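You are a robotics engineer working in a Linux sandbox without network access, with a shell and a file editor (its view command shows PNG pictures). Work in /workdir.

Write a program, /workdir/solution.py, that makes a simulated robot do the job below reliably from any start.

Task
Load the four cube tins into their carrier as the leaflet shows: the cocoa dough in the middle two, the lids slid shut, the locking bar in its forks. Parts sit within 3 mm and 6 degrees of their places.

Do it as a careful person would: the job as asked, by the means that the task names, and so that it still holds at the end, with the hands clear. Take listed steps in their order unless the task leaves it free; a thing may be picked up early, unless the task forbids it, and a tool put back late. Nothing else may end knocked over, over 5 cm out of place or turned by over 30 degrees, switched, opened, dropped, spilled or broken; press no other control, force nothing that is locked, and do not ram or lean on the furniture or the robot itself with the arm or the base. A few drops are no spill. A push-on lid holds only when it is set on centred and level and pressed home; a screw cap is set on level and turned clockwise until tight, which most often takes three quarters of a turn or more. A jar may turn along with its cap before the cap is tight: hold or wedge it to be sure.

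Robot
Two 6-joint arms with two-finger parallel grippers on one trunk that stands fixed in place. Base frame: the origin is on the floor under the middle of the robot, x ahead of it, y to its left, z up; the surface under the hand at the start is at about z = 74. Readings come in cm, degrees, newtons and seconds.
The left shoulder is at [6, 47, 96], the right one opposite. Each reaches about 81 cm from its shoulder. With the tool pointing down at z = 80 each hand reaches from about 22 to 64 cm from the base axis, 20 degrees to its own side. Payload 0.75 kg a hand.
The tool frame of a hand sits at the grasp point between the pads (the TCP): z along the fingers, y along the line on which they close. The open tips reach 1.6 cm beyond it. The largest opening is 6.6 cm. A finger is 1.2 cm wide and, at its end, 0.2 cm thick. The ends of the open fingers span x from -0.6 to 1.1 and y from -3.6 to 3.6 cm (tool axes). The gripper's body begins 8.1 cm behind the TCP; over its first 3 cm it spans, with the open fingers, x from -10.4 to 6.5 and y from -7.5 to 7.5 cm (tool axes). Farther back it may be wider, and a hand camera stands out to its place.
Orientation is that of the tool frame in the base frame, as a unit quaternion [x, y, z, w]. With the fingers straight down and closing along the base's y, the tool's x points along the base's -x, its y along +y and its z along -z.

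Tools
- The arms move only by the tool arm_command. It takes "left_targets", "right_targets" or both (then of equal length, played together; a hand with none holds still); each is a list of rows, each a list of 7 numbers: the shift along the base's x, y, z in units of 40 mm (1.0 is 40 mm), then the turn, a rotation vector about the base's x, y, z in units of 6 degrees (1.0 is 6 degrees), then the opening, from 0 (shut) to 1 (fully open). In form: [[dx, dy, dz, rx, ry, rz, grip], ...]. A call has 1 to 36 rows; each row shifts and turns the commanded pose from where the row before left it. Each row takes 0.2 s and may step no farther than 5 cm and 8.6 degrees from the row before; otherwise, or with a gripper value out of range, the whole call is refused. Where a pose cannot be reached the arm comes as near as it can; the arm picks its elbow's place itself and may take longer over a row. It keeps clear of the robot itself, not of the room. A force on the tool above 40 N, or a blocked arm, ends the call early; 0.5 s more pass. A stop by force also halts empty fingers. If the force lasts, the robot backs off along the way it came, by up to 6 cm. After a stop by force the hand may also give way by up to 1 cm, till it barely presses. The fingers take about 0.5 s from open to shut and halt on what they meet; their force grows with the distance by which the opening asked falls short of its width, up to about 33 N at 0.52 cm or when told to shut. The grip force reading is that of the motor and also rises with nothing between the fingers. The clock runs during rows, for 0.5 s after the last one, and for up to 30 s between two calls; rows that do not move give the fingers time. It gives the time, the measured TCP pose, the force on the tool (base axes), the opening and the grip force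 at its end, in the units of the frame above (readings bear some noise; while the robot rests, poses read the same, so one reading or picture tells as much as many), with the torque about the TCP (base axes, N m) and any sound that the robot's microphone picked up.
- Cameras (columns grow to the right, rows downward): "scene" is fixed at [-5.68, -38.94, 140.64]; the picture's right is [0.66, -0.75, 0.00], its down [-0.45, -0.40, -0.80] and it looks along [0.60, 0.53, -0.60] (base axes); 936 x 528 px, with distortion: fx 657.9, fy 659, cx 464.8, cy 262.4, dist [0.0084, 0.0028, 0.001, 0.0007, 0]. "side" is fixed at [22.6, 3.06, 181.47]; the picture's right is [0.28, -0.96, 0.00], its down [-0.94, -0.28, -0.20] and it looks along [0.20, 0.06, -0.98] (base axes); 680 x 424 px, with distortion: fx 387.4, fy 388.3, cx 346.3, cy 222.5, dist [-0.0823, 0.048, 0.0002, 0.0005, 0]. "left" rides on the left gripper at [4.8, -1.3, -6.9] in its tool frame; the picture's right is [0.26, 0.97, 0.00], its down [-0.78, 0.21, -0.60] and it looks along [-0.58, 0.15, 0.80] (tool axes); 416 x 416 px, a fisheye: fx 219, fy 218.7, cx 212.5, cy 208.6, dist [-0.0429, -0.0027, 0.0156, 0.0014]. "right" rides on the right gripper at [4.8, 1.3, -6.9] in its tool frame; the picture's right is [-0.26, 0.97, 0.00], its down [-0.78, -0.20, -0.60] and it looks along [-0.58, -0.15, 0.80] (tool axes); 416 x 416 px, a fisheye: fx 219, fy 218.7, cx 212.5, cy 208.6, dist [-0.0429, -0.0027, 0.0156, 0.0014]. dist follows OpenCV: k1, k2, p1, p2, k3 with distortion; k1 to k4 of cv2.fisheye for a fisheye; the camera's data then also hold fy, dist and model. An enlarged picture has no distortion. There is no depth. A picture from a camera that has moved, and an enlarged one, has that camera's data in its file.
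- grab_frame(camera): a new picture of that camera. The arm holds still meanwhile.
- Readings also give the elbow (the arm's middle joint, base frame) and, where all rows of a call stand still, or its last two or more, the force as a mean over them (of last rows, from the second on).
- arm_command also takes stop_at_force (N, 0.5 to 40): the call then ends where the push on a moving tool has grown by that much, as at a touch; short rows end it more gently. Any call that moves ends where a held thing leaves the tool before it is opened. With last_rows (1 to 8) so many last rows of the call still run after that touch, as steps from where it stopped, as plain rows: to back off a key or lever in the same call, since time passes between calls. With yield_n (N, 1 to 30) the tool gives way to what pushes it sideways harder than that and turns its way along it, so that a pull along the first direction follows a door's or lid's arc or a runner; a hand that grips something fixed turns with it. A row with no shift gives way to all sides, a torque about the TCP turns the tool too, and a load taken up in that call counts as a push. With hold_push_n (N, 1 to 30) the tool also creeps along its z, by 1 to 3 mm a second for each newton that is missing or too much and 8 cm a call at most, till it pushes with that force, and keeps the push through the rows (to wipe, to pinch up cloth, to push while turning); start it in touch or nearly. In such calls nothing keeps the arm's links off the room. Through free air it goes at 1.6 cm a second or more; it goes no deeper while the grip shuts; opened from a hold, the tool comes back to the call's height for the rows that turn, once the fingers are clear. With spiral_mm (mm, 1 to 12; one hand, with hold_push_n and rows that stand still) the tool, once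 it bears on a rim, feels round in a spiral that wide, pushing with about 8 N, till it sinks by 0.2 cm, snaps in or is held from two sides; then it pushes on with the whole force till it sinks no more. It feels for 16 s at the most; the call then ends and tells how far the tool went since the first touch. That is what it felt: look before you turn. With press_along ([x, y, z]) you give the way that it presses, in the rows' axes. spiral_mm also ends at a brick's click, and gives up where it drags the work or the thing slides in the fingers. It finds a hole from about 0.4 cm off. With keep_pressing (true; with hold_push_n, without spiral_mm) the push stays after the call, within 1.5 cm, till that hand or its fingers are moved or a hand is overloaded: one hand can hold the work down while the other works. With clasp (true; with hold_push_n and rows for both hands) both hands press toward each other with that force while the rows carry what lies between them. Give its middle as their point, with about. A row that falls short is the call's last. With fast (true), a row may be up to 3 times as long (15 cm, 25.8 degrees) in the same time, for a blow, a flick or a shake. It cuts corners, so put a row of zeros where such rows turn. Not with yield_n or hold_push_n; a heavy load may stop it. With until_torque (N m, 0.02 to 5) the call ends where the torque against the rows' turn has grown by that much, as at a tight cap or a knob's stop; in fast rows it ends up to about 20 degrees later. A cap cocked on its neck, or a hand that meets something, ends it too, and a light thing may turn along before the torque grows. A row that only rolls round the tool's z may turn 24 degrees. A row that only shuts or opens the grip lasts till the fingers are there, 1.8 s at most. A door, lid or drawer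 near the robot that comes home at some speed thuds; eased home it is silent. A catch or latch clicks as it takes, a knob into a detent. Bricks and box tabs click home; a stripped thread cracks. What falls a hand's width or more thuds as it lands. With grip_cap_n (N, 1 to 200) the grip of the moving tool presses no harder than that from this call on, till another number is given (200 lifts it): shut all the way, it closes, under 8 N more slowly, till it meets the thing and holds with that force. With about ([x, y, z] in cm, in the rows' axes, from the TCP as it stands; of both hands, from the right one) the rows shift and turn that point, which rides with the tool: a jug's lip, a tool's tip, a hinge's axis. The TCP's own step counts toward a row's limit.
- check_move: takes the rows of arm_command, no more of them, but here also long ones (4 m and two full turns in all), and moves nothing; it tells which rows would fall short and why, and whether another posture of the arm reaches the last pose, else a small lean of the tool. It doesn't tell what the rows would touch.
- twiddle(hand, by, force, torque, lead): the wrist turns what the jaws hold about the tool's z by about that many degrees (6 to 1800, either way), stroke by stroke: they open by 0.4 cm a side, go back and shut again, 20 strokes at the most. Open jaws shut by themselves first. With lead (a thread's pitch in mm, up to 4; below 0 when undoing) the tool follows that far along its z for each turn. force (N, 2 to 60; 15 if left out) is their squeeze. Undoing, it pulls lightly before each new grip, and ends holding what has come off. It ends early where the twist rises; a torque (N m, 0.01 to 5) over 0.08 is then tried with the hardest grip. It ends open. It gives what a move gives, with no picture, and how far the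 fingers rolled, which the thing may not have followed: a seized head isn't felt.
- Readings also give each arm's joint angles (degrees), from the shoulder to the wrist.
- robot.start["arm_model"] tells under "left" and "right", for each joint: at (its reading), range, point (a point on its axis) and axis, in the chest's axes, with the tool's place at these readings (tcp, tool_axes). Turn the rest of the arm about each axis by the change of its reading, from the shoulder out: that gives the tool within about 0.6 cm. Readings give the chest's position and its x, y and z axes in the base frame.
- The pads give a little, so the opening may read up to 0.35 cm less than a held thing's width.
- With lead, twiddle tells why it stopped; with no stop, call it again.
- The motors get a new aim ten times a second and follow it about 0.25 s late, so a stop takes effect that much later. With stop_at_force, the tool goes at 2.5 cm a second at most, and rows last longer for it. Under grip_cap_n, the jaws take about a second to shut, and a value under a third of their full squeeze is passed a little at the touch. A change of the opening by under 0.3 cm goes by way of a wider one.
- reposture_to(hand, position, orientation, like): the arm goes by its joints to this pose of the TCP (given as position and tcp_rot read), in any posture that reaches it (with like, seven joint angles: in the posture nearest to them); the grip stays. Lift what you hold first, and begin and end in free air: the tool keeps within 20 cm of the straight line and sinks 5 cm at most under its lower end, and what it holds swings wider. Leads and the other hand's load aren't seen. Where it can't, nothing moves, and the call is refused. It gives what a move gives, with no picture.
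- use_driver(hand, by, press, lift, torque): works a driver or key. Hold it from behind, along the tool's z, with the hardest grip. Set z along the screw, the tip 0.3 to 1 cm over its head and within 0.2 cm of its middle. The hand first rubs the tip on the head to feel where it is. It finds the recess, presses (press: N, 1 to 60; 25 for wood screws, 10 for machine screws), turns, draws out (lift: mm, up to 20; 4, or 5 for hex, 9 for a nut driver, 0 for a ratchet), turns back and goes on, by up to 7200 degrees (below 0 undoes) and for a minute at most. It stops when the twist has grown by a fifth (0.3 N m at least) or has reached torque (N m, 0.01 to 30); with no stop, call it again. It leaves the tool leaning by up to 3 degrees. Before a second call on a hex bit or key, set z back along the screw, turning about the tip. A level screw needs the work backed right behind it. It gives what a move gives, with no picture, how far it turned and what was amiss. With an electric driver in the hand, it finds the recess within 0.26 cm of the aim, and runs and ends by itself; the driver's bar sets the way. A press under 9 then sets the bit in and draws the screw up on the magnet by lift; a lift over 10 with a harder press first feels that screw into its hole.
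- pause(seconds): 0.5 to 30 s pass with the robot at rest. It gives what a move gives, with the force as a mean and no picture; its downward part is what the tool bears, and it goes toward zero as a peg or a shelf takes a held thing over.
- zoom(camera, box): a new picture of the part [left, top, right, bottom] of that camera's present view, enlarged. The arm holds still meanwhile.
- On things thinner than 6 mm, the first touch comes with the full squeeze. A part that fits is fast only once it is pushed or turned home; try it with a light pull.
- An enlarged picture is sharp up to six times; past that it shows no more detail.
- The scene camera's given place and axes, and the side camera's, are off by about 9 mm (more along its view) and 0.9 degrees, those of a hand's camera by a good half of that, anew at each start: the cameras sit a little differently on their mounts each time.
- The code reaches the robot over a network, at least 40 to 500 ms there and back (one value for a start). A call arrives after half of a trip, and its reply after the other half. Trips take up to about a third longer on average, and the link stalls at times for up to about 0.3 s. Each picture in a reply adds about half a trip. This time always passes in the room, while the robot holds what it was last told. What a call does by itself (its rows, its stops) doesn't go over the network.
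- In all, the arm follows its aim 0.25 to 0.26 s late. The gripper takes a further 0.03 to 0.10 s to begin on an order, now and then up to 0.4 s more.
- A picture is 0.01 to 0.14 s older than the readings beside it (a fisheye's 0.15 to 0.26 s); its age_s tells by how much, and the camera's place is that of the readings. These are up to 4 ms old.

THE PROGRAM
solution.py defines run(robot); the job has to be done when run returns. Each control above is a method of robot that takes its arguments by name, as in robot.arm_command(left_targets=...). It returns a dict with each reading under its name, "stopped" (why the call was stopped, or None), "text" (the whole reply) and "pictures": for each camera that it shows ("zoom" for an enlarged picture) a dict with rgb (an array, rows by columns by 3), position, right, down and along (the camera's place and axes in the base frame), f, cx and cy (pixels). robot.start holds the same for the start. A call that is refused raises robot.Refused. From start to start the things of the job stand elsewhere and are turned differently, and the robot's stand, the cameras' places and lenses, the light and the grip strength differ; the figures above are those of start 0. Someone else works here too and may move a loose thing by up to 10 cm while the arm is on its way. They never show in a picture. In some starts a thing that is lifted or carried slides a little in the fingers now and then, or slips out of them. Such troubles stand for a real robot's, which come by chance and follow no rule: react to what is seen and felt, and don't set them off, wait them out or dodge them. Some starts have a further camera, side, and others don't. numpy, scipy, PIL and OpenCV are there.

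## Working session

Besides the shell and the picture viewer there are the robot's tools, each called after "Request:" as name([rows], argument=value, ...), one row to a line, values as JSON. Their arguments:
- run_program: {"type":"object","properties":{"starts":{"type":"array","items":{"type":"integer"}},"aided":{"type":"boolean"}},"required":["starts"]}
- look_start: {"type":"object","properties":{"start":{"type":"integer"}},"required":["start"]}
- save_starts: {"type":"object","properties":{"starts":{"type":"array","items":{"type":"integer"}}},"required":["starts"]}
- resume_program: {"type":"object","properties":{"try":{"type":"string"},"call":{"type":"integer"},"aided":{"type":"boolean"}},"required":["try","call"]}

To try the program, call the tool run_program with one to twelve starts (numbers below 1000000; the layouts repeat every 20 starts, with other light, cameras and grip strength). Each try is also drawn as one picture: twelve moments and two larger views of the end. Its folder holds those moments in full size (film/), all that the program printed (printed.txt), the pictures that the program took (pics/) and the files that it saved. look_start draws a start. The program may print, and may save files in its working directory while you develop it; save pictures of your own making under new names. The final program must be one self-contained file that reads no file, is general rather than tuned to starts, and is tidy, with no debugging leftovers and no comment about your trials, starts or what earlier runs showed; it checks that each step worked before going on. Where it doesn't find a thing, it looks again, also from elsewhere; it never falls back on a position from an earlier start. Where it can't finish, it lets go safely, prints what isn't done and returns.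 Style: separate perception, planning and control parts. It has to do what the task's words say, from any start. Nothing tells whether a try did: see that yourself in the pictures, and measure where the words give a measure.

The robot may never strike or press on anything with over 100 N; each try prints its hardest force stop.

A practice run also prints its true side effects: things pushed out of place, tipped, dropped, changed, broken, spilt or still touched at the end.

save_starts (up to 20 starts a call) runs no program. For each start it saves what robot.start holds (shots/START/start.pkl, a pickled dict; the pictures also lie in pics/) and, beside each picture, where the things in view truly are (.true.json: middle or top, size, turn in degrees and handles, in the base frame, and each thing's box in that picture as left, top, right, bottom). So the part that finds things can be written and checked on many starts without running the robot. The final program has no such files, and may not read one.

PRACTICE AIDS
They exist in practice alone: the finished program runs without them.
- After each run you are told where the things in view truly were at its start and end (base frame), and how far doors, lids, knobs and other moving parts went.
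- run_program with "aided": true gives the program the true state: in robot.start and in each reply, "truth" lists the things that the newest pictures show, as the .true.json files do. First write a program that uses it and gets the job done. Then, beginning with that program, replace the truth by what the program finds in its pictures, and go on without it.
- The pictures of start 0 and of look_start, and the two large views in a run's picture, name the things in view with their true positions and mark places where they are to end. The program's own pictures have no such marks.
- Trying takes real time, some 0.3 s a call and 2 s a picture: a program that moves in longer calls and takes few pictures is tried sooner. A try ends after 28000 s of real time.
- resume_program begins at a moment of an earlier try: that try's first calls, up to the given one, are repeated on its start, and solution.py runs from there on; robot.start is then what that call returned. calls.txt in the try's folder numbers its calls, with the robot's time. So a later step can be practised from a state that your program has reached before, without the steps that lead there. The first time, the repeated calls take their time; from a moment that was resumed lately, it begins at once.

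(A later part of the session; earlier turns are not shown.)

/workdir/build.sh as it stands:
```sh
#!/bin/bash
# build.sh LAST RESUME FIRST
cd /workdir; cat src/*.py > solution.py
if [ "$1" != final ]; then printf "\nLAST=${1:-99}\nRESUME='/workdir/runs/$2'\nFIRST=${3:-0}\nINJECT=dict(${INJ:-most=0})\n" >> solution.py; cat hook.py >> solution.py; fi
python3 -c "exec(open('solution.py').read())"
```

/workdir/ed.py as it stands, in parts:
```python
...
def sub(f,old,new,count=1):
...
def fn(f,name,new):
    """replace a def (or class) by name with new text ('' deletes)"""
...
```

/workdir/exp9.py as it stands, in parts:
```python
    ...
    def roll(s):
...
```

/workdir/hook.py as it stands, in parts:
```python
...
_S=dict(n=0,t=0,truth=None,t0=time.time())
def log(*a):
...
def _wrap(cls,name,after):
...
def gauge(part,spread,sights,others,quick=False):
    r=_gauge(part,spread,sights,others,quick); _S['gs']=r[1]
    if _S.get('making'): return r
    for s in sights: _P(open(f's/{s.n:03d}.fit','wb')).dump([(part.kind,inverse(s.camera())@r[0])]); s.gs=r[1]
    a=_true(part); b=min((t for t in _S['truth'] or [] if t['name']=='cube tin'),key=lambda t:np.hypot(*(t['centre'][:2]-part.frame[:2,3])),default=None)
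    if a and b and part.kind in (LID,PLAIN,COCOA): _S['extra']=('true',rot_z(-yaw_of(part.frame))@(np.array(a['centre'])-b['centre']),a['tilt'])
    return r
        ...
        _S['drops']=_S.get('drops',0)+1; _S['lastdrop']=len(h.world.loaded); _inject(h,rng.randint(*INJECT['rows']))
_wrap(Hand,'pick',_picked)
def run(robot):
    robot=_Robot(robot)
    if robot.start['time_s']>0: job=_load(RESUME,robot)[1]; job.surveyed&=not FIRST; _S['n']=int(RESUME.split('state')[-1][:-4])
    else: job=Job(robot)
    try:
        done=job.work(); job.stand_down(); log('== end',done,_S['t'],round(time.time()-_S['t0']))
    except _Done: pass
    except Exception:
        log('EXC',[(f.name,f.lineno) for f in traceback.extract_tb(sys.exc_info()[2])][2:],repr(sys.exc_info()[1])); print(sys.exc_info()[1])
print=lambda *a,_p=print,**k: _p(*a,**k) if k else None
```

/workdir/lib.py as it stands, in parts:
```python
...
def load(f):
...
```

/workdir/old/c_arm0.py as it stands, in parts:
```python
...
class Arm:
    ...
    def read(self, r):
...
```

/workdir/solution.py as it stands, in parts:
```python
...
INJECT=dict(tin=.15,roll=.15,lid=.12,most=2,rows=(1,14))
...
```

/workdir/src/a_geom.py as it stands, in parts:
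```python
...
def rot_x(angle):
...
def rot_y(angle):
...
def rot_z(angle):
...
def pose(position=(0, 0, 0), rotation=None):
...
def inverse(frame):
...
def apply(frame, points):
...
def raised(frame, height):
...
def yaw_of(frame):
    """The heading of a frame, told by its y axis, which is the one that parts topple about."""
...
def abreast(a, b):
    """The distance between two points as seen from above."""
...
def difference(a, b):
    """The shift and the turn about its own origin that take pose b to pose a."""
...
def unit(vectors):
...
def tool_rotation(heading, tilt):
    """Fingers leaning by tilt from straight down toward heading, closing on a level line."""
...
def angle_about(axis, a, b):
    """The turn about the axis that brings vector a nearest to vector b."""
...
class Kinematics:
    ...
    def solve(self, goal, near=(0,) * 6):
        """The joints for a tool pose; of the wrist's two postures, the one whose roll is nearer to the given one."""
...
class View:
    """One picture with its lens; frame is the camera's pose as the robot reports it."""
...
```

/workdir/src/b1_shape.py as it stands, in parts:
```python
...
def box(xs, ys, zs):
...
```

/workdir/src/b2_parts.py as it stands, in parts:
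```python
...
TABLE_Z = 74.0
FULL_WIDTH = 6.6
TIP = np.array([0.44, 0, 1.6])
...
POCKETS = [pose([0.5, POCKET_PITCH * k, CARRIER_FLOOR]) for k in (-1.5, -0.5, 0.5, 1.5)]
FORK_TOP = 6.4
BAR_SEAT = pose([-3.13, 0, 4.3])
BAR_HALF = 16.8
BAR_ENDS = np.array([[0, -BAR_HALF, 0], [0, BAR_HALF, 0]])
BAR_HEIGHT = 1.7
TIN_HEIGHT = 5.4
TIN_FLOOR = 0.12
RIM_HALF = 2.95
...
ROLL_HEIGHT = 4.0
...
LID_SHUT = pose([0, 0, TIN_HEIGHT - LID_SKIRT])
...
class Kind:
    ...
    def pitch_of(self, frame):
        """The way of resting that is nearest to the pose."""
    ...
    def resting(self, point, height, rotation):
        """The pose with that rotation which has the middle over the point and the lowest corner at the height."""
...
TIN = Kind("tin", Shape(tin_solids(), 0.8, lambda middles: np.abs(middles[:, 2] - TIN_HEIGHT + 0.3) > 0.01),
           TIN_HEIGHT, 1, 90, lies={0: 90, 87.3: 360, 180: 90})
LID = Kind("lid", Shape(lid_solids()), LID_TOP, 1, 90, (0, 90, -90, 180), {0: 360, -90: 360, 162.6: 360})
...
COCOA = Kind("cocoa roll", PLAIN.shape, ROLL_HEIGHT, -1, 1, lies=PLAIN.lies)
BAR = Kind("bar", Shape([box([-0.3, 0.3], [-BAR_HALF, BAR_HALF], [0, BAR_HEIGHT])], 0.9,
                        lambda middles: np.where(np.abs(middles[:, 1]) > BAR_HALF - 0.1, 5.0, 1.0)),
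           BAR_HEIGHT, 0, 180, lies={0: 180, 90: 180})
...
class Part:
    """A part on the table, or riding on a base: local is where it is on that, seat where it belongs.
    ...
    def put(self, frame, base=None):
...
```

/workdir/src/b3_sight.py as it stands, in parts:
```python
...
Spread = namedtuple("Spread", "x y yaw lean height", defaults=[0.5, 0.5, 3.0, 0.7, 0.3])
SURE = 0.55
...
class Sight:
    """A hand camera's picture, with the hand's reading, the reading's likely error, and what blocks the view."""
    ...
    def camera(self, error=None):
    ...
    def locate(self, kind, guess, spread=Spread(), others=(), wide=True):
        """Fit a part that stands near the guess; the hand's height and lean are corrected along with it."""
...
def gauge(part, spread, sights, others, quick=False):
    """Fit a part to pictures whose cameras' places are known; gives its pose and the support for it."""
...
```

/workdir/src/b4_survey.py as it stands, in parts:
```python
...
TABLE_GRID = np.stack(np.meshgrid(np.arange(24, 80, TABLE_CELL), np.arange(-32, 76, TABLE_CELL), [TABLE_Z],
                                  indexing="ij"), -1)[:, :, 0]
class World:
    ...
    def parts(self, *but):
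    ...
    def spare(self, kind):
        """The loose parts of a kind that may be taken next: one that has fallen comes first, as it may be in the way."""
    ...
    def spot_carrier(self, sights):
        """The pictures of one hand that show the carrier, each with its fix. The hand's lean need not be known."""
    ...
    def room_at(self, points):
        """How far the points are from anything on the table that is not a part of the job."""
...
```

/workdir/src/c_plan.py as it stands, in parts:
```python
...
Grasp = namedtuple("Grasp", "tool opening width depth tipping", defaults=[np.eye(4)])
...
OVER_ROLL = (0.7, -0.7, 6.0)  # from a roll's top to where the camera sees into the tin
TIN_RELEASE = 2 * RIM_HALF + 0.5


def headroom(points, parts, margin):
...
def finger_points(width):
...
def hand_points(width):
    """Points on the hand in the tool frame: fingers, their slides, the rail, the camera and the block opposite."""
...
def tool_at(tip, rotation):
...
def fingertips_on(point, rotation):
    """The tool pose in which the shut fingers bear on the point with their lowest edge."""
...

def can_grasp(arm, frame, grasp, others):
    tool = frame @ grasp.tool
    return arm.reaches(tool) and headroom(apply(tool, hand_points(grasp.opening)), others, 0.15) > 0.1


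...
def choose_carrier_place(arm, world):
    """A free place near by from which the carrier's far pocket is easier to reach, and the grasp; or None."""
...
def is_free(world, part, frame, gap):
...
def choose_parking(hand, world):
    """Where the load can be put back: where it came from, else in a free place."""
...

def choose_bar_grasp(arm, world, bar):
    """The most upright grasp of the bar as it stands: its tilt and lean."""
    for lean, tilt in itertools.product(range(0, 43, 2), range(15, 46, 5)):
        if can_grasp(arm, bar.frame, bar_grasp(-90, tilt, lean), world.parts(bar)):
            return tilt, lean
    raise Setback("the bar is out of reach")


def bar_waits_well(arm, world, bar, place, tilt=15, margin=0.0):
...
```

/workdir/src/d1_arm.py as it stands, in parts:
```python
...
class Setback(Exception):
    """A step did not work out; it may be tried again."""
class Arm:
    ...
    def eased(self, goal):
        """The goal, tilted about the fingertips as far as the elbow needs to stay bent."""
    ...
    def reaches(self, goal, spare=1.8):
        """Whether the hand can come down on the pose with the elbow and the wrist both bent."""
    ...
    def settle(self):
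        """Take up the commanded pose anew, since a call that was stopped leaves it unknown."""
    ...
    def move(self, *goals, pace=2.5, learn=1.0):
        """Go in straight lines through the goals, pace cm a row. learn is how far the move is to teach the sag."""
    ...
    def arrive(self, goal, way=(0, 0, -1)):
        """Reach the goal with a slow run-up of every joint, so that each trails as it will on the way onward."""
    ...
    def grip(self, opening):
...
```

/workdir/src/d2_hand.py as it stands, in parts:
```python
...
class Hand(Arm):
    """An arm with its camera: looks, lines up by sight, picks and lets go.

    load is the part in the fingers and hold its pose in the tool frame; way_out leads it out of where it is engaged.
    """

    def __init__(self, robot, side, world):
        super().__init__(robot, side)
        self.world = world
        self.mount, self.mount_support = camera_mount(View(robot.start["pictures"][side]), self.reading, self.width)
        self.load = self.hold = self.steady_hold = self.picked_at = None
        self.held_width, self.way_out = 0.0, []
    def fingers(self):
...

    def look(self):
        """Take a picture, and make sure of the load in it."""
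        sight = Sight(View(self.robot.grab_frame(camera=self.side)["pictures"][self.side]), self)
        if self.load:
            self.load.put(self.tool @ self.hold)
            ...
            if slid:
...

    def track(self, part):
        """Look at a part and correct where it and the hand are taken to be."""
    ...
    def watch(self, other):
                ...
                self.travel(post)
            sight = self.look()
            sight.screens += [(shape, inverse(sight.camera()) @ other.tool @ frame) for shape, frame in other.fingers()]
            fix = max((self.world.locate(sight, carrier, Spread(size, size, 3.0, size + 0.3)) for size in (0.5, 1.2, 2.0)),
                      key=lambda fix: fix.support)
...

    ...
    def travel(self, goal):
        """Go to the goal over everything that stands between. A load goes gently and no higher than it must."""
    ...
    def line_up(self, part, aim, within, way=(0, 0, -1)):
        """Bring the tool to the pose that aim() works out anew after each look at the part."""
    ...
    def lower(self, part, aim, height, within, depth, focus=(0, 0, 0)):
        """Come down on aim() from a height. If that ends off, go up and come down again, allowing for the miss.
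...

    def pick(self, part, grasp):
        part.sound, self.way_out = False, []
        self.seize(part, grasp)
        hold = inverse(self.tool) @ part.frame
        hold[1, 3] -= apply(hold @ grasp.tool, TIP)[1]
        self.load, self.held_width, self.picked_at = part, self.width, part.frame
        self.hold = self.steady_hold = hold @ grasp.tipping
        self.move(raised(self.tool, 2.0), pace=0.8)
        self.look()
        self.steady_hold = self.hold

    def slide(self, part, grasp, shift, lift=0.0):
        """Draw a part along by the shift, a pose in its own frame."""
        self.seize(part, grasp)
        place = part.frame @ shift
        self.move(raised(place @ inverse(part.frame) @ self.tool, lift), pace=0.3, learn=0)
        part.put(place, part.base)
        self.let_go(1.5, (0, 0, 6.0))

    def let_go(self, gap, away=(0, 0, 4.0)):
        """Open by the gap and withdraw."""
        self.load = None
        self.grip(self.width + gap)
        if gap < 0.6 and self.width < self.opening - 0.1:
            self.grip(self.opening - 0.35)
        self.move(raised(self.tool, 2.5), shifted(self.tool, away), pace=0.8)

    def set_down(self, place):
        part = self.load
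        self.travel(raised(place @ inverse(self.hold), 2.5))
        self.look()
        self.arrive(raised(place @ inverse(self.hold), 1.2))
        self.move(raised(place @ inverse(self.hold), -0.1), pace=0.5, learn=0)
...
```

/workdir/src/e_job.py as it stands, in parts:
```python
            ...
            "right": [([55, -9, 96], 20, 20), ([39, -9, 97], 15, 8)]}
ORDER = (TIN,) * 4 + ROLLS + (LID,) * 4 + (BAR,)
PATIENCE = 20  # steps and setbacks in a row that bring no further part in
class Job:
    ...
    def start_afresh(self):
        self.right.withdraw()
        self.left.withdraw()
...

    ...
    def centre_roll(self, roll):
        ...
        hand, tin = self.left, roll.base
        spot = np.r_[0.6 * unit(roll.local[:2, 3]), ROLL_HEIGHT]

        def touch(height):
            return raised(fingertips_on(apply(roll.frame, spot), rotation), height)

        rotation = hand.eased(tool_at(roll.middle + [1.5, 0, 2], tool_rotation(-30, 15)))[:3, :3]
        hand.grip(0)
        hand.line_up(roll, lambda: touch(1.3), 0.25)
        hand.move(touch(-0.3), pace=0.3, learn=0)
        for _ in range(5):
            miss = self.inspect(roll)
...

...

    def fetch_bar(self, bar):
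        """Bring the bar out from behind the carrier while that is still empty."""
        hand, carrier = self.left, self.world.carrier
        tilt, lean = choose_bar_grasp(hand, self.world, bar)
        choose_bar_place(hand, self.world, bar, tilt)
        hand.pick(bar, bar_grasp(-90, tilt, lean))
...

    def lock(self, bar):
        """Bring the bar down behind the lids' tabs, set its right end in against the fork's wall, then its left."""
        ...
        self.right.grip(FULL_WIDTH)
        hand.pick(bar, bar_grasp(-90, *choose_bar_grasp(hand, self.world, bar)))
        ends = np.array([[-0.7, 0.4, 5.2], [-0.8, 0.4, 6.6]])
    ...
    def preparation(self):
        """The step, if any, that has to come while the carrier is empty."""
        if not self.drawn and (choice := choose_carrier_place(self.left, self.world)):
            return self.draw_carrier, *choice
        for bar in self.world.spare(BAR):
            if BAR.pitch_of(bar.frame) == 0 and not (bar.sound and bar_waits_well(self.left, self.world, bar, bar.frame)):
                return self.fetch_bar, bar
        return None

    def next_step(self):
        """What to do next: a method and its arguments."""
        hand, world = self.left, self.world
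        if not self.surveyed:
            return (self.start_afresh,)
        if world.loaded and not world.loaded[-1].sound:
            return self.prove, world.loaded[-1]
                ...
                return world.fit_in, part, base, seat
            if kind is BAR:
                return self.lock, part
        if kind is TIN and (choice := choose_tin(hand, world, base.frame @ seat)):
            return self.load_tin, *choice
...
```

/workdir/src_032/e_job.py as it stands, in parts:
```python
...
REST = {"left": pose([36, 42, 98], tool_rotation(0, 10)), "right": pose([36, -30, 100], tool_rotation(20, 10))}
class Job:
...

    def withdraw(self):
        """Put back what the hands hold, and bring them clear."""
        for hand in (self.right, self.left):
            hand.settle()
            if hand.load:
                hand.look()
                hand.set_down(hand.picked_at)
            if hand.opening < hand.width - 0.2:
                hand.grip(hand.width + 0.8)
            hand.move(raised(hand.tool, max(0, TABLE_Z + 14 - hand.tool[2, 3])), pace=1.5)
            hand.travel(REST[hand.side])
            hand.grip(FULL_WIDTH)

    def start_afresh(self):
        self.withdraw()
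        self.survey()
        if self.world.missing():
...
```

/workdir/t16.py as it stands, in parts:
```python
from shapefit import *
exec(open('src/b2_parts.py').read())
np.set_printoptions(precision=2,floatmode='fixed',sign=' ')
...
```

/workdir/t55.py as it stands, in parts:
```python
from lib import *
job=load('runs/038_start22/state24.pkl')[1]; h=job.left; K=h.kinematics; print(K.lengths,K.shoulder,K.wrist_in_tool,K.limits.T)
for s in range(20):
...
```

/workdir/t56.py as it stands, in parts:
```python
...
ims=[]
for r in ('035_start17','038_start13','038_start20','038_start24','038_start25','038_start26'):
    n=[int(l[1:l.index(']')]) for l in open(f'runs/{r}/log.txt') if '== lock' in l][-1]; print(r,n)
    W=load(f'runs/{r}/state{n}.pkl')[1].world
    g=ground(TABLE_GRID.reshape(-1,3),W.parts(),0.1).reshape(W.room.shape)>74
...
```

View /workdir/pics/a.png

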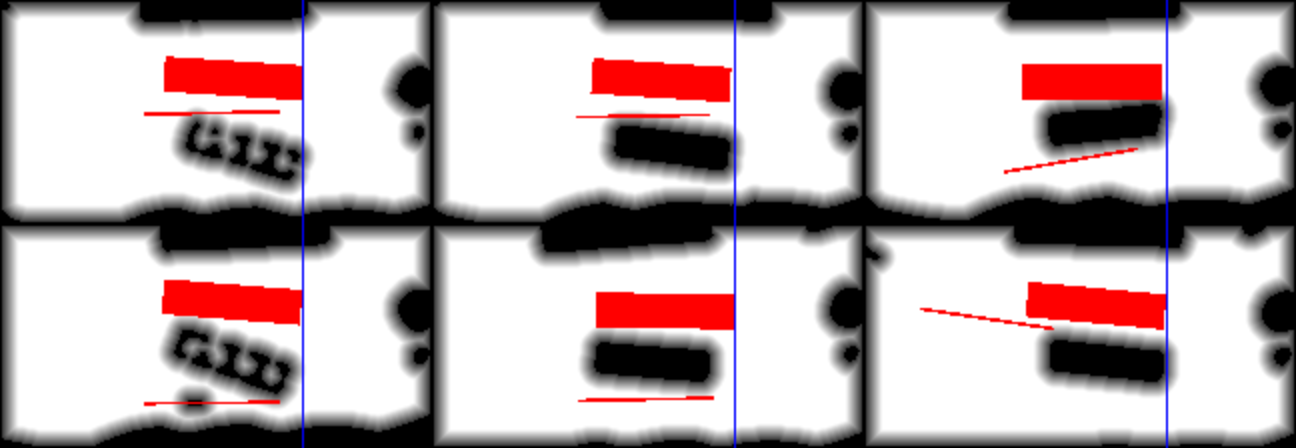

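```bash
cd /workdir && cp -r src src_038 && python3 - <<'E'
from ed import *
sub('b2_parts','BAR_HEIGHT = 1.7\n','BAR_HEIGHT = 1.7\nBAR_WIDTH = 0.6\n')
sub('b2_parts','box([-0.3, 0.3], [-BAR_HALF','box([-BAR_WIDTH / 2, BAR_WIDTH / 2], [-BAR_HALF')
fn('c_plan','bar_grasp','''
def bar_grasp(tilt, lean=0.0, along=0.0, pitch=0):
    """Across the bar as it lies, on edge or flat. Leaning fingers reach farther; the bar then tips to lie square in them."""
    width, leans, levels = (BAR_HEIGHT, [8, 42], [0.12, -1.4]) if pitch else (BAR_WIDTH, [0, 10], [0.65, 0.12])
    opening, rotation = width + 2.0, rot_y(-lean) @ tool_rotation(-90, tilt)
    lowest = apply(tool_at(np.zeros(3), rotation), finger_points(opening))[:, 2].min()
    tip = inverse(BAR.resting(np.zeros(3), 0, rot_y(pitch))) @ pose([0, along, np.interp(lean, leans, levels) - lowest])
    return Grasp(tip @ tool_at(np.zeros(3), rotation), opening, width, 1.6, tip @ pose(rotation=rot_y(-lean)) @ inverse(tip))
''')
fn('c_plan','choose_bar_grasp','''
def choose_bar_grasp(arm, world, bar):
    """The most upright grasp of the bar. A flat one is taken beside its middle, to leave room for the other hand."""
    pitch = BAR.pitch_of(bar.frame)
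    grasps = (bar_grasp(tilt, lean, along, pitch) for lean in range(0, 43, 2) for tilt in range(15, 46, 5)
              for along in ((3, 2, 4, 1, 5) if pitch else (0,)))
    return next((grasp for grasp in grasps if can_grasp(arm, bar.frame, grasp, world.parts(bar))), None)
''')
fn('c_plan','bar_waits_well','''
def bar_waits_well(arm, world, bar, place, margin=0.0):
    """Whether upright fingers can take the bar from the place once the carrier is full."""
    grasp = bar_grasp(15, pitch=BAR.pitch_of(place))
    lids = [Part(LID, world.carrier.frame @ pocket @ LID_SHUT) for pocket in POCKETS]
    points = apply(place @ grasp.tool, hand_points(grasp.opening))
    return (apply(place, BAR.middle)[2] < TABLE_Z + 1 and arm.reaches(place @ grasp.tool, 2.0 + margin)
            and headroom(points, world.parts(bar) + lids, 0.2 + margin) > 0.1)
''')
fn('c_plan','choose_bar_place','''
def choose_bar_place(giver, taker, world, bar, grasp):
    """A free place to which the giver can bring the bar with that grasp, and where it can wait for the taker."""
    middle, lie = bar.middle, BAR.resting(np.zeros(3), 0, rot_y(0 if grasp.width == BAR_WIDTH else 90))
    spots = [spot for spot in TABLE_GRID[::2, ::2].reshape(-1, 3)
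             if all(26 < abreast(spot, arm.kinematics.shoulder) < 62 for arm in (giver, taker))]
    stands = sorted(itertools.product(spots, range(-20, 91, 5)), key=lambda stand: abreast(stand[0], middle) + 0.2 * abs(stand[1]))
    for gap, (spot, yaw) in itertools.product((1.8, 1.2), stands):
        place = pose(spot, rot_z(yaw)) @ lie
        if (is_free(world, bar, place, gap) and bar_waits_well(taker, world, bar, place, 0.8)
                and can_grasp(giver, place @ inverse(grasp.tipping), grasp, world.parts(bar), 0.8)):
            return place
    raise Setback("there is no room to set the bar down")


def choose_tow(world, bar, start):
    """The points along which to draw the bar by its left end, out and round toward the arm, and where it will then lie."""
    points, tail = [start], start - BAR_TRAIL * bar.frame[:3, 1]
    for turn in np.interp(range(18), [5, 12], [0, 45]):
        point = points[-1] + rot_z(yaw_of(bar.frame) + turn) @ [0, 2, 0]
        if len(points) > 6 and world.room_at(point[None])[0] < 3:
            break
        points.append(point)
        tail = point + BAR_TRAIL * unit(tail - point)
    turn = angle_about(np.eye(3)[2], bar.frame[:3, 1], points[-1] - tail)
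    return points, pose(points[-1], rot_z(turn)) @ pose(-start) @ bar.frame
''')
fn('c_plan','can_grasp','''
def can_grasp(arm, frame, grasp, others, margin=0.0):
    tool = frame @ grasp.tool
    return arm.reaches(tool, 1.8 + margin) and headroom(apply(tool, hand_points(grasp.opening)), others, 0.15 + margin) > 0.1
''')
sub('c_plan','TIN_RELEASE = 2 * RIM_HALF + 0.5\n','TIN_RELEASE = 2 * RIM_HALF + 0.5\nBAR_TRAIL = 21.0  # a bar that is drawn by its end pivots about the point this far behind\n')

sub('d2_hand','''    def look(self):
        """Take a picture, and make sure of the load in it."""
        sight = Sight(View(self.robot.grab_frame(camera=self.side)["pictures"][self.side]), self)
''','''    def look(self, other=None):
        """Take a picture, and make sure of the load in it. The other hand may be in view."""
        sight = Sight(View(self.robot.grab_frame(camera=self.side)["pictures"][self.side]), self)
        if other:
            sight.screens += [(shape, inverse(sight.camera()) @ other.tool @ frame) for shape, frame in other.fingers()]
''')
sub('d2_hand','''            sight = self.look()
            sight.screens += [(shape, inverse(sight.camera()) @ other.tool @ frame) for shape, frame in other.fingers()]
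''','''            sight = self.look(other)
''')
fn('d2_hand','seize','''
    def press_on(self, part, spot, rotation, depth):
        """Bear with the shut fingertips on a spot of a part."""
        def touch(height):
            return raised(fingertips_on(apply(part.frame, spot), rotation), height)

        self.grip(0)
        self.line_up(part, lambda: touch(1.3), 0.25)
        self.move(touch(-depth), pace=0.3, learn=0)

    def close_on(self, part, grasp):
        self.move(self.tool, learn=0)
        self.grip(0)
        if not max(grasp.width - 0.6, 0.3 * grasp.width) < self.width < grasp.width + 0.3:
            raise Setback(f"the fingers did not close on the {part.kind.name}")

    def seize(self, part, grasp):
        """Come down round a part and close on it. For a bar that lies flat, the fingertips go right down to the table."""
        sink = 0.4 * (part.kind is BAR and grasp.width == BAR_HEIGHT)
        self.grip(grasp.opening)
        self.lower(part, lambda: raised(part.frame @ grasp.tool, -sink), grasp.depth + 0.5, 0.35, 0.35 + sink)
        self.close_on(part, grasp)

    def take_up(self, part, grasp):
        hold = inverse(self.tool) @ part.frame
        hold[1, 3] -= apply(hold @ grasp.tool, TIP)[1]
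        self.load, self.held_width, self.picked_at, self.way_out = part, self.width, part.frame, []
        self.hold = self.steady_hold = hold @ grasp.tipping
''')
fn('d2_hand','pick','''
    def pick(self, part, grasp):
        part.sound = False
        self.seize(part, grasp)
        self.take_up(part, grasp)
        self.move(raised(self.tool, 2.0), pace=0.8)
        self.look()
        self.steady_hold = self.hold

    def take_from(self, other, grasp):
        """Take over what the other hand holds out."""
        def short_of(back):
            return part.frame @ grasp.tool @ pose([0, 0, -back])

        part = other.load
        other.look()
        part.put(other.tool @ other.hold)
        self.grip(grasp.opening + 1.5)
        self.move(short_of(12), short_of(7))
        self.way_out = [short_of(12)]
        for back in (4.5, 2.5, 1.0):
            self.arrive(short_of(back), self.tool[:3, 2])
            frame, support = gauge(part, [0.8, 0.1, 0.8, 2, 2, 2], [self.look(other)], [])
            if support < 0.4:
                raise Setback(f"the {self.side} camera does not see the {part.kind.name}")
            part.put(frame)
        self.move(short_of(0), pace=0.5, learn=0)
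        self.close_on(part, grasp)
        self.take_up(part, grasp)
        other.load, other.way_out = None, [other.tool @ pose([0, 0, -12])]
        other.withdraw()
''')
sub('d2_hand','''        self.load = None
        self.grip(self.width + gap)''','''        self.load, self.way_out = None, []
        self.grip(self.width + gap)''')
fn('d2_hand','withdraw','''
    def withdraw(self):
        """Put back what the hand holds, and bring it clear."""
        self.settle()
        if self.load:
            self.look()
        elif self.opening < self.width - 0.1:
            self.grip(self.width + (2.0 if self.way_out else 0.8))
        while self.way_out:
            self.move(self.way_out.pop(), pace=0.4, learn=0)
        if self.load:
            self.set_down(choose_parking(self, self.world))
        self.move(raised(self.tool, max(0, TABLE_Z + 14 - self.tool[2, 3])), pace=1.5)
        self.travel(REST[self.side])
        self.grip(FULL_WIDTH)
''')
sub('d2_hand','way_out leads it out of where it is engaged','way_out leads out of where the hand is engaged')

sub('e_job','''        spot = np.r_[0.6 * unit(roll.local[:2, 3]), ROLL_HEIGHT]

        def touch(height):
            return raised(fingertips_on(apply(roll.frame, spot), rotation), height)

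''','')
sub('e_job','''        hand.grip(0)
        hand.line_up(roll, lambda: touch(1.3), 0.25)
        hand.move(touch(-0.3), pace=0.3, learn=0)
''','''        hand.press_on(roll, np.r_[0.6 * unit(roll.local[:2, 3]), ROLL_HEIGHT], rotation, 0.3)
''')
fn('e_job','fetch_bar','''
    def fetch_bar(self, bar, grasp):
        """Bring the bar out from behind the carrier while that is still empty."""
        hand, carrier = self.left, self.world.carrier
        hand.pick(bar, grasp)
        over = BAR.resting(np.array([-2, 5, 0]), FORK_TOP + 3, rot_y(BAR.pitch_of(hand.picked_at)))
        hand.travel(carrier.frame @ over @ inverse(hand.hold))
        sight = hand.look()
        if self.world.locate(sight, carrier, Spread(1.0, 1.0, 3.0, 1.5), bar).support < SURE:
            for _, fix in self.world.spot_carrier([sight]):
                carrier.put(fix.frame)
        hand.set_down(choose_bar_place(hand, hand, self.world, bar, grasp))
        hand.track(bar)
        bar.sound, self.surveyed = BAR.pitch_of(bar.frame) == 0, False

    def tow_bar(self, bar):
        """Draw a bar that the fingers cannot get round into the open, with their tips pressed on its end."""
        hand = self.left
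        spot = BAR.middle + [0, BAR_HALF - 2.5, 0] + bar.frame[2, :3] * [BAR_WIDTH / 2, 0, BAR_HEIGHT / 2]
        rotation = hand.eased(tool_at(apply(bar.frame, spot) + [3, 0, 2], tool_rotation(0, 20)))[:3, :3]
        hand.press_on(bar, spot, rotation, 0.7)
        points, place = choose_tow(self.world, bar, apply(bar.frame, spot))
        hand.move(*(raised(fingertips_on(point, rotation), -0.7) for point in points), pace=0.7, learn=0)
        bar.put(place)
        bar.sound = self.surveyed = False

    def stand_bar(self, bar, grasp):
        """Set a flat bar on its edge: the left hand turns it halfway, the right one takes it by its faces and goes on."""
        upright = bar_grasp(0, along=apply(grasp.tool, TIP)[1] - 3.3)
        place = choose_bar_place(self.right, self.left, self.world, bar, upright)
        self.left.pick(bar, grasp)
        self.left.travel(HANDOVER @ inverse(self.left.hold))
        self.right.take_from(self.left, upright._replace(tool=pose([0, 0, BAR_HEIGHT], rot_y(180)) @ upright.tool))
        place = self.right.picked_at = place @ pose([0, 0, BAR_HEIGHT], rot_y(180))
        self.right.set_down(raised(place, -0.4))
        bar.put(place @ pose([0, 0, BAR_HEIGHT], rot_y(180)))
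        self.surveyed = False
''')
s=open('src/e_job.py').read().replace('pose([0, 0, BAR_HEIGHT], rot_y(180))','BAR_FLIP'); open('src/e_job.py','w').write(s)
sub('b2_parts','BAR_WIDTH = 0.6\n','BAR_WIDTH = 0.6\nBAR_FLIP = pose([0, 0, BAR_HEIGHT], rot_y(180))\n')
sub('e_job','ORDER = (TIN','HANDOVER = pose([42, 2, TABLE_Z + 14], rot_z(90) @ rot_y(135))\nORDER = (TIN')
sub('e_job','def lock(self, bar):','def lock(self, bar, grasp):')
sub('e_job','hand.pick(bar, bar_grasp(-90, *choose_bar_grasp(hand, self.world, bar)))','hand.pick(bar, grasp)')
sub('e_job','''            if BAR.pitch_of(bar.frame) == 0 and not (bar.sound and bar_waits_well(self.left, self.world, bar, bar.frame)):
                return self.fetch_bar, bar
''','''            if not bar_waits_well(hand, world, bar, bar.frame) and (grasp := choose_bar_grasp(hand, world, bar)):
                return self.fetch_bar, bar, grasp
''')
sub('e_job','''        if not self.drawn and (choice := choose_carrier_place(self.left, self.world)):
            return self.draw_carrier, *choice
        for bar in self.world.spare(BAR):''','''        hand, world = self.left, self.world
        if not self.drawn and (choice := choose_carrier_place(hand, world)):
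            return self.draw_carrier, *choice
        for bar in world.spare(BAR):''')
sub('e_job','''            if kind is BAR:
                return self.lock, part
''','''            if kind is BAR and (grasp := choose_bar_grasp(hand, world, part)):
                return self.stand_bar if BAR.pitch_of(part.frame) else self.lock, part, grasp
            if kind is BAR:
                return self.tow_bar, part
''')
E
cat > t57.py <<'E'
from lib import *
for r,n in (('035_start17',523),('038_start13',784),('038_start20',668),('038_start24',564),('038_start25',668),('038_start26',656)):
    job=load(f'runs/{r}/state{n}.pkl')[1]; W=job.world; bar=W.spare(BAR)[0]; L,R=job.left,job.right
    bar.put(BAR.resting(bar.middle,74,rot_z(yaw_of(bar.frame))@rot_y(90))); t=time.time()
    g=choose_bar_grasp(L,W,bar); up=bar_grasp(0,along=apply(g.tool,TIP)[1]-3.3); P=choose_bar_place(R,L,W,bar,up)
    print(apply(bar.frame@g.tool,TIP),P[:2,3],yaw_of(P),'%.1fs'%(time.time()-t),R.kinematics.solve(P@up.tool))
print(L.kinematics.solve(HANDOVER@g.tool),R.kinematics.solve(HANDOVER@BAR_FLIP@up.tool))
a=apply(HANDOVER@g.tool,hand_points(1.7)); b=apply(HANDOVER@BAR_FLIP@up.tool,hand_points(4.1)); d=np.linalg.norm(a[:,None]-b,axis=2); i,j=np.unravel_index(d.argmin(),d.shape); print(d.min(),hand_points(1.7)[i],hand_points(4.1)[j])
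for r in ('035_start17','038_start13','038_start20','038_start22','038_start24','038_start25','038_start26'):
    n=[int(l[1:l.index(']')]) for l in open(f'runs/{r}/log.txt') if '== fetch' in l][0]
    job=load(f'runs/{r}/state{n}.pkl')[1]; W=job.world; bar=W.spare(BAR)[0]; L=job.left; t=time.time()
    g=choose_bar_grasp(L,W,bar); bar.put(W.carrier.frame@pose([-2,5,9])); P=choose_bar_place(L,L,W,bar,g); print(P[:2,3],yaw_of(P),'%.1fs'%(time.time()-t))
E
export OMP_NUM_THREADS=1 OPENBLAS_NUM_THREADS=1; python3 t57.py
```

```text
[ 51.44  25.73  74.24] [ 32.00   6.00] -0.0 0.1s [  63.53   63.07   42.48    0.03   74.42  153.51]
[ 50.69  26.08  74.24] [ 35.00   4.00] -0.0 0.1s [  59.99   61.91   44.83    0.02   73.21  149.97]
[ 39.11  27.01  74.24] [ 34.00   4.00] -0.0 0.2s [  60.89   60.44   47.77    0.02   71.75  150.83]
[ 34.99  25.83  74.24] [ 33.00   5.00] -0.0 0.1s [  62.24   61.70   45.27    0.02   72.98  152.18]
[ 35.85  25.11  74.24] [ 28.00   7.00] -0.0 0.3s [  67.53   60.69   47.32    0.02   71.96  157.50]
[ 56.48  47.90  74.24] [ 35.00   4.00] -0.0 0.4s [  60.02   61.94   44.80    0.03   73.23  149.97]
[ 46.78  23.48 105.71  69.74  17.35  -9.20] [ 43.18  38.74  77.29  50.65  41.88  10.70]
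1.5817892779351588 [-0.83 -1.47 -0.50] [ 1.53  2.28 -0.50]
[ 52.00  23.00] -0.0 0.3s
[ 52.00  24.00] -0.0 0.3s
[ 41.00  19.00] -0.0 1.2s
[ 51.00  33.00] -0.0 0.9s
[ 35.00  23.00] -0.0 1.6s
[ 38.00  19.00] -0.0 1.3s
[ 39.00  18.00] -9.999999999999998 1.8s
```

```bash
cd /workdir && cat > t58.py <<'E'
from lib import *
job=load('runs/035_start17/state523.pkl')[1]; L,R=job.left,job.right; g=bar_grasp(15,0,3,90); g2=bar_grasp(30,0,3,90); up=bar_grasp(0)
for x,y,z,yaw,rise in itertools.product((40,46),(-4,2),(90,),(90,110),(0,12)):
    H=pose([x,y,z],rot_z(yaw)@rot_x(rise)@rot_y(135))
    print(x,y,yaw,rise,*[a.kinematics.solve(f).round()[2:].astype(int) for a,f in ((L,H@g.tool),(L,H@g2.tool),(R,H@BAR_FLIP@up.tool),(R,H@BAR_FLIP@up.tool@pose([0,0,-12])))])
E
python3 t58.py
```

```text
40 -4 90 0 [ 96  44  16  22] [101 -77   8 146] [ 94  56  41   2] [ 100   49   54    5]
40 -4 90 12 [ 90  44  30  29] [ 96   6  14  69] [ 87  55  53  11] [ 90  50  66  13]
40 -4 110 0 [ 94 -37  15 120] [ 92 -69  31 155] [80 51 61 -8] [79 47 75 -6]
40 -4 110 12 [ 92   7  18  83] [ 90 -44  26 136] [ 70  49  73   4] [ 62  46  88   7]
40 2 90 0 [108  63  17  -1] [114  50  -6  17] [ 82  50  41  13] [ 91  47  51  13]
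40 2 90 12 [ 102   53   30   16] [ 108   28   10   44] [ 75  52  52  20] [ 81  49  64  20]
40 2 110 0 [108 -45   9 126] [107 -81  27 167] [ 66  48  61   2] [ 68  46  74   2]
40 2 110 12 [ 105   23   13   64] [105 -52  20 142] [ 54  48  74  13] [ 48  46  89  15]
46 -4 90 0 [ 85  42  23  21] [ 92 -27   6  92] [ 79  51  48   6] [ 86  47  60   6]
46 -4 90 12 [ 77  42  37  30] [ 86  18  19  54] [ 71  51  60  15] [ 73  48  73  16]
46 -4 110 0 [ 85 -16  16  95] [ 85 -63  27 144] [62 47 69 -3] [58 45 83 -1]
46 -4 110 12 [ 81  16  23  71] [ 82 -33  25 121] [ 47  47  83  10] [  28   47  101   16]
46 2 90 0 [ 97  56  23   3] [105 -81  -1 144] [ 66  46  49  16] [ 77  45  58  14]
46 2 90 12 [ 90  49  37  17] [ 98  35  16  33] [ 56  48  61  25] [ 62  47  71  23]
46 2 110 0 [99 -7 10 83] [100 -76  22 156] [ 43  45  72   7] [ 44  45  84   7]
46 2 110 12 [ 95  30  19  53] [ 96 -36  18 122] [ 11  46  91  26] [  11   48  103   26]
```

```bash
cd /workdir && python3 - <<'E'
from ed import *
sub('e_job','pose([42, 2, TABLE_Z + 14], rot_z(90) @ rot_y(135))','pose([46, 1, TABLE_Z + 16], rot_z(85) @ rot_x(15) @ rot_y(135))')
sub('hook.py','''_wrap(Hand,'pick',_picked)
''','''_wrap(Hand,'pick',_picked)
_wrap(Hand,'take_from',lambda h,r,*a: log('TAKEN',h.width))
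if INJECT.get('early'):
    Job.next_seat=lambda job:(BAR,job.world.carrier,BAR_SEAT)
    Job.preparation=lambda job,f=Job.preparation: None if _S.get('stood') else f(job)
    _wrap(Hand,'take_from',lambda *a:_S.update(stood=1))
    def lock(*a): raise _Done
    Job.lock=lock
''')
sub('hook.py','''    if a and b and part.kind in (LID''','''    if a and part.kind is BAR and len(sights)==1: log('  offered',difference(r[0],part.frame),'%.2f'%r[1],apply(r[0],BAR.middle)-a['centre'])
    if a and b and part.kind in (LID''')
E
INJ="bar=1,most=1,rows=(14,22),early=1" ./build.sh 99
```

```text
(no output)
```

Request:
run_program(starts=[9,16,18,22], aided=true)

```text
start 9: the program ran to its end; ended at 1490 s after 507 calls; force stops 1, the hardest at 53 N; side effects: none; picture: runs/039_start9/film.png
truly, at the start (base frame, cm): tin carrier middle [56.8, 17.6, 77.2], turned -97.0 degrees; cube tin middle [46.0, 39.2, 76.7], turned -91.0 degrees; frozen plain dough roll middle [43.6, 29.7, 76.4], turned -100.0 degrees; sliding lid middle [37.3, -2.1, 75.4], turned -92.0 degrees; cube tin middle [48.0, 54.1, 76.7], turned -84.0 degrees; frozen cocoa dough roll middle [41.3, 15.9, 76.4], turned -30.0 degrees; sliding lid middle [38.3, -15.0, 75.4], turned -91.0 degrees; cube tin middle [61.0, 40.5, 76.7], turned -104.0 degrees; frozen cocoa dough roll middle [40.1, 9.0, 76.4], turned 40.0 degrees; sliding lid middle [55.4, -5.2, 75.4], turned -87.0 degrees; cube tin middle [60.1, 53.5, 76.7], turned -122.0 degrees; frozen plain dough roll middle [42.5, 22.8, 76.4], turned 110.0 degrees; sliding lid middle [65.4, -15.6, 75.4], turned -75.0 degrees; locking bar middle [67.4, 18.6, 74.8], turned -93.0 degrees; dough tray middle [41.9, 19.4, 74.4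], turned -100.0 degrees; valve cage middle [46.5, -28.5, 75.5], turned -90.0 degrees
truly, at the end (base frame, cm): tin carrier middle [56.8, 17.6, 77.2], turned -97.0 degrees; cube tin middle [46.0, 39.2, 76.7], turned -91.0 degrees; frozen plain dough roll middle [43.6, 29.7, 76.4], turned -100.0 degrees; sliding lid middle [37.3, -2.1, 75.4], turned -92.0 degrees; cube tin middle [48.0, 54.1, 76.7], turned -84.0 degrees; frozen cocoa dough roll middle [41.3, 15.9, 76.4], turned -30.0 degrees; sliding lid middle [38.3, -15.0, 75.4], turned -91.0 degrees; cube tin middle [61.0, 40.5, 76.7], turned -104.0 degrees; frozen cocoa dough roll middle [40.1, 9.0, 76.4], turned 40.0 degrees; sliding lid middle [55.4, -5.2, 75.4], turned -87.0 degrees; cube tin middle [60.1, 53.5, 76.7], turned -122.0 degrees; frozen plain dough roll middle [42.5, 22.8, 76.4], turned 110.0 degrees; sliding lid middle [65.4, -15.6, 75.4], turned -75.0 degrees; locking bar middle [55.8, 22.2, 78.3], turned -97.0 degrees; valve cage middle [46.5, -28.5, 75.5], turned -90.0 degrees; filling spout middle [45.9, -40.7, 76.7], turned -90.0 degrees

start 16: the program ran to its end; ended at 304 s after 119 calls; force stops 0; side effects: none; picture: runs/039_start16/film.png
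truly, at the start (base frame, cm): tin carrier middle [56.7, 16.8, 77.2], turned -90.0 degrees; cube tin middle [47.4, 38.2, 76.7], turned -83.0 degrees; frozen plain dough roll middle [38.5, 24.1, 76.4], turned -71.0 degrees; sliding lid middle [45.2, -7.3, 75.4], turned -89.0 degrees; cube tin middle [43.6, 50.1, 76.7], turned -114.0 degrees; frozen cocoa dough roll middle [43.0, 10.9, 76.4], turned -1.0 degrees; sliding lid middle [35.2, -11.9, 75.4], turned -103.0 degrees; cube tin middle [65.6, 44.9, 76.7], turned -93.0 degrees; frozen cocoa dough roll middle [45.2, 4.2, 76.4], turned 69.0 degrees; sliding lid middle [55.8, -6.6, 75.4], turned -100.0 degrees; cube tin middle [55.1, 53.1, 76.7], turned -82.0 degrees; frozen plain dough roll middle [40.7, 17.5, 76.4], turned 139.0 degrees; sliding lid middle [66.1, -15.0, 75.4], turned -82.0 degrees; locking bar middle [64.3, 9.5, 74.8], turned -88.0 degrees; dough tray middle [41.8, 14.2, 74.4], turned -71.0 degrees; valve cage middle [46.5, -28.5, 75.5], turned -90.0 degrees
truly, at the end (base frame, cm): tin carrier middle [56.7, 16.8, 77.2], turned -90.0 degrees; cube tin middle [47.4, 38.2, 76.7], turned -83.0 degrees; frozen plain dough roll middle [38.5, 24.1, 76.4], turned -71.0 degrees; sliding lid middle [45.2, -7.3, 75.4], turned -89.0 degrees; cube tin middle [43.6, 50.1, 76.7], turned -114.0 degrees; frozen cocoa dough roll middle [43.0, 10.9, 76.4], turned -1.0 degrees; sliding lid middle [35.2, -11.9, 75.4], turned -103.0 degrees; cube tin middle [65.6, 44.9, 76.7], turned -93.0 degrees; frozen cocoa dough roll middle [45.2, 4.2, 76.4], turned 69.0 degrees; sliding lid middle [55.8, -6.6, 75.4], turned -100.0 degrees; cube tin middle [55.1, 53.1, 76.7], turned -82.0 degrees; frozen plain dough roll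 middle [40.7, 17.5, 76.4], turned 139.0 degrees; sliding lid middle [66.1, -15.0, 75.4], turned -82.0 degrees; locking bar middle [43.7, 27.0, 74.8], turned -70.0 degrees; valve cage middle [46.5, -28.5, 75.5], turned -90.0 degrees; filling spout middle [45.9, -40.7, 76.7], turned -90.0 degrees

start 18: the program ran to its end; ended at 532 s after 195 calls; force stops 0; side effects: none; picture: runs/039_start18/film.png
truly, at the start (base frame, cm): tin carrier middle [56.4, 17.2, 77.2], turned -95.0 degrees; cube tin middle [41.2, 38.0, 76.7], turned -68.0 degrees; frozen plain dough roll middle [40.3, 25.2, 76.4], turned -92.0 degrees; sliding lid middle [41.2, -6.3, 75.4], turned -90.0 degrees; cube tin middle [39.7, 50.7, 76.7], turned -122.0 degrees; frozen cocoa dough roll middle [39.9, 11.2, 76.4], turned -22.0 degrees; sliding lid middle [47.2, -17.6, 75.4], turned -85.0 degrees; cube tin middle [65.1, 44.1, 76.7], turned -113.0 degrees; frozen cocoa dough roll middle [39.8, 4.2, 76.4], turned 48.0 degrees; sliding lid middle [54.0, -6.6, 75.4], turned -84.0 degrees; cube tin middle [54.6, 44.2, 76.7], turned -105.0 degrees; frozen plain dough roll middle [40.1, 18.2, 76.4], turned 118.0 degrees; sliding lid middle [59.1, -17.1, 75.4], turned -97.0 degrees; locking bar middle [67.2, 12.5, 74.8], turned -88.0 degrees; dough tray middle [40.0, 14.7, 74.4], turned -92.0 degrees; valve cage middle [46.5, -28.5, 75.5], turned -90.0 degrees
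truly, at the end (base frame, cm): tin carrier middle [56.4, 17.2, 77.2], turned -95.0 degrees; cube tin middle [41.2, 38.0, 76.7], turned -68.0 degrees; frozen plain dough roll middle [40.3, 25.2, 76.4], turned -92.0 degrees; sliding lid middle [41.2, -6.3, 75.4], turned -90.0 degrees; cube tin middle [39.7, 50.7, 76.7], turned -122.0 degrees; frozen cocoa dough roll middle [39.9, 11.2, 76.4], turned -22.0 degrees; sliding lid middle [47.2, -17.6, 75.4], turned -85.0 degrees; cube tin middle [65.1, 44.1, 76.7], turned -113.0 degrees; frozen cocoa dough roll middle [39.8, 4.2, 76.4], turned 48.0 degrees; sliding lid middle [54.0, -6.6, 75.4], turned -84.0 degrees; cube tin middle [54.6, 44.2, 76.7], turned -105.0 degrees; frozen plain dough roll middle [40.1, 18.2, 76.4], turned 118.0 degrees; sliding lid middle [59.1, -17.1, 75.4], turned -97.0 degrees; locking bar middle [31.8, 5.2, 74.8], turned -93.0 degrees; valve cage middle [46.5, -28.5, 75.5], turned -90.0 degrees; filling spout middle [45.9, -40.7, 76.7], turned -90.0 degrees

start 22: the program ran to its end; ended at 1232 s after 423 calls; force stops 7, the hardest at 46 N; side effects: none; picture: runs/039_start22/film.png
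truly, at the start (base frame, cm): tin carrier middle [57.6, 17.1, 77.2], turned -98.0 degrees; cube tin middle [43.0, 39.6, 76.7], turned -119.0 degrees; frozen plain dough roll middle [44.8, 29.1, 76.4], turned -97.0 degrees; sliding lid middle [42.1, -1.3, 75.4], turned -93.0 degrees; cube tin middle [39.8, 50.1, 76.7], turned -54.0 degrees; frozen cocoa dough roll middle [43.1, 15.2, 76.4], turned -27.0 degrees; sliding lid middle [38.9, -16.7, 75.4], turned -88.0 degrees; cube tin middle [65.0, 45.0, 76.7], turned -110.0 degrees; frozen cocoa dough roll middle [42.2, 8.3, 76.4], turned 43.0 degrees; sliding lid middle [54.0, -6.7, 75.4], turned -98.0 degrees; cube tin middle [56.2, 44.0, 76.7], turned -88.0 degrees; frozen plain dough roll middle [43.9, 22.1, 76.4], turned 113.0 degrees; sliding lid middle [65.7, -14.7, 75.4], turned -112.0 degrees; locking bar middle [71.0, 22.9, 74.8], turned -95.0 degrees; dough tray middle [43.5, 18.7, 74.4], turned -97.0 degrees; valve cage middle [46.5, -28.5, 75.5], turned -90.0 degrees
truly, at the end (base frame, cm): tin carrier middle [57.6, 17.1, 77.2], turned -98.0 degrees; cube tin middle [43.0, 39.6, 76.7], turned -119.0 degrees; frozen plain dough roll middle [44.8, 29.1, 76.4], turned -97.0 degrees; sliding lid middle [42.1, -1.3, 75.4], turned -93.0 degrees; cube tin middle [39.8, 50.1, 76.7], turned -54.0 degrees; frozen cocoa dough roll middle [43.1, 15.2, 76.4], turned -27.0 degrees; sliding lid middle [38.9, -16.7, 75.4], turned -88.0 degrees; cube tin middle [65.0, 45.0, 76.7], turned -110.0 degrees; frozen cocoa dough roll middle [42.2, 8.3, 76.4], turned 43.0 degrees; sliding lid middle [54.0, -6.7, 75.4], turned -98.0 degrees; cube tin middle [56.2, 44.0, 76.7], turned -88.0 degrees; frozen plain dough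 roll middle [43.9, 22.1, 76.4], turned 113.0 degrees; sliding lid middle [65.7, -14.7, 75.4], turned -112.0 degrees; locking bar middle [36.1, 27.1, 74.3], turned -90.0 degrees; valve cage middle [46.5, -28.5, 75.5], turned -90.0 degrees; filling spout middle [45.9, -40.7, 76.7], turned -90.0 degrees
```

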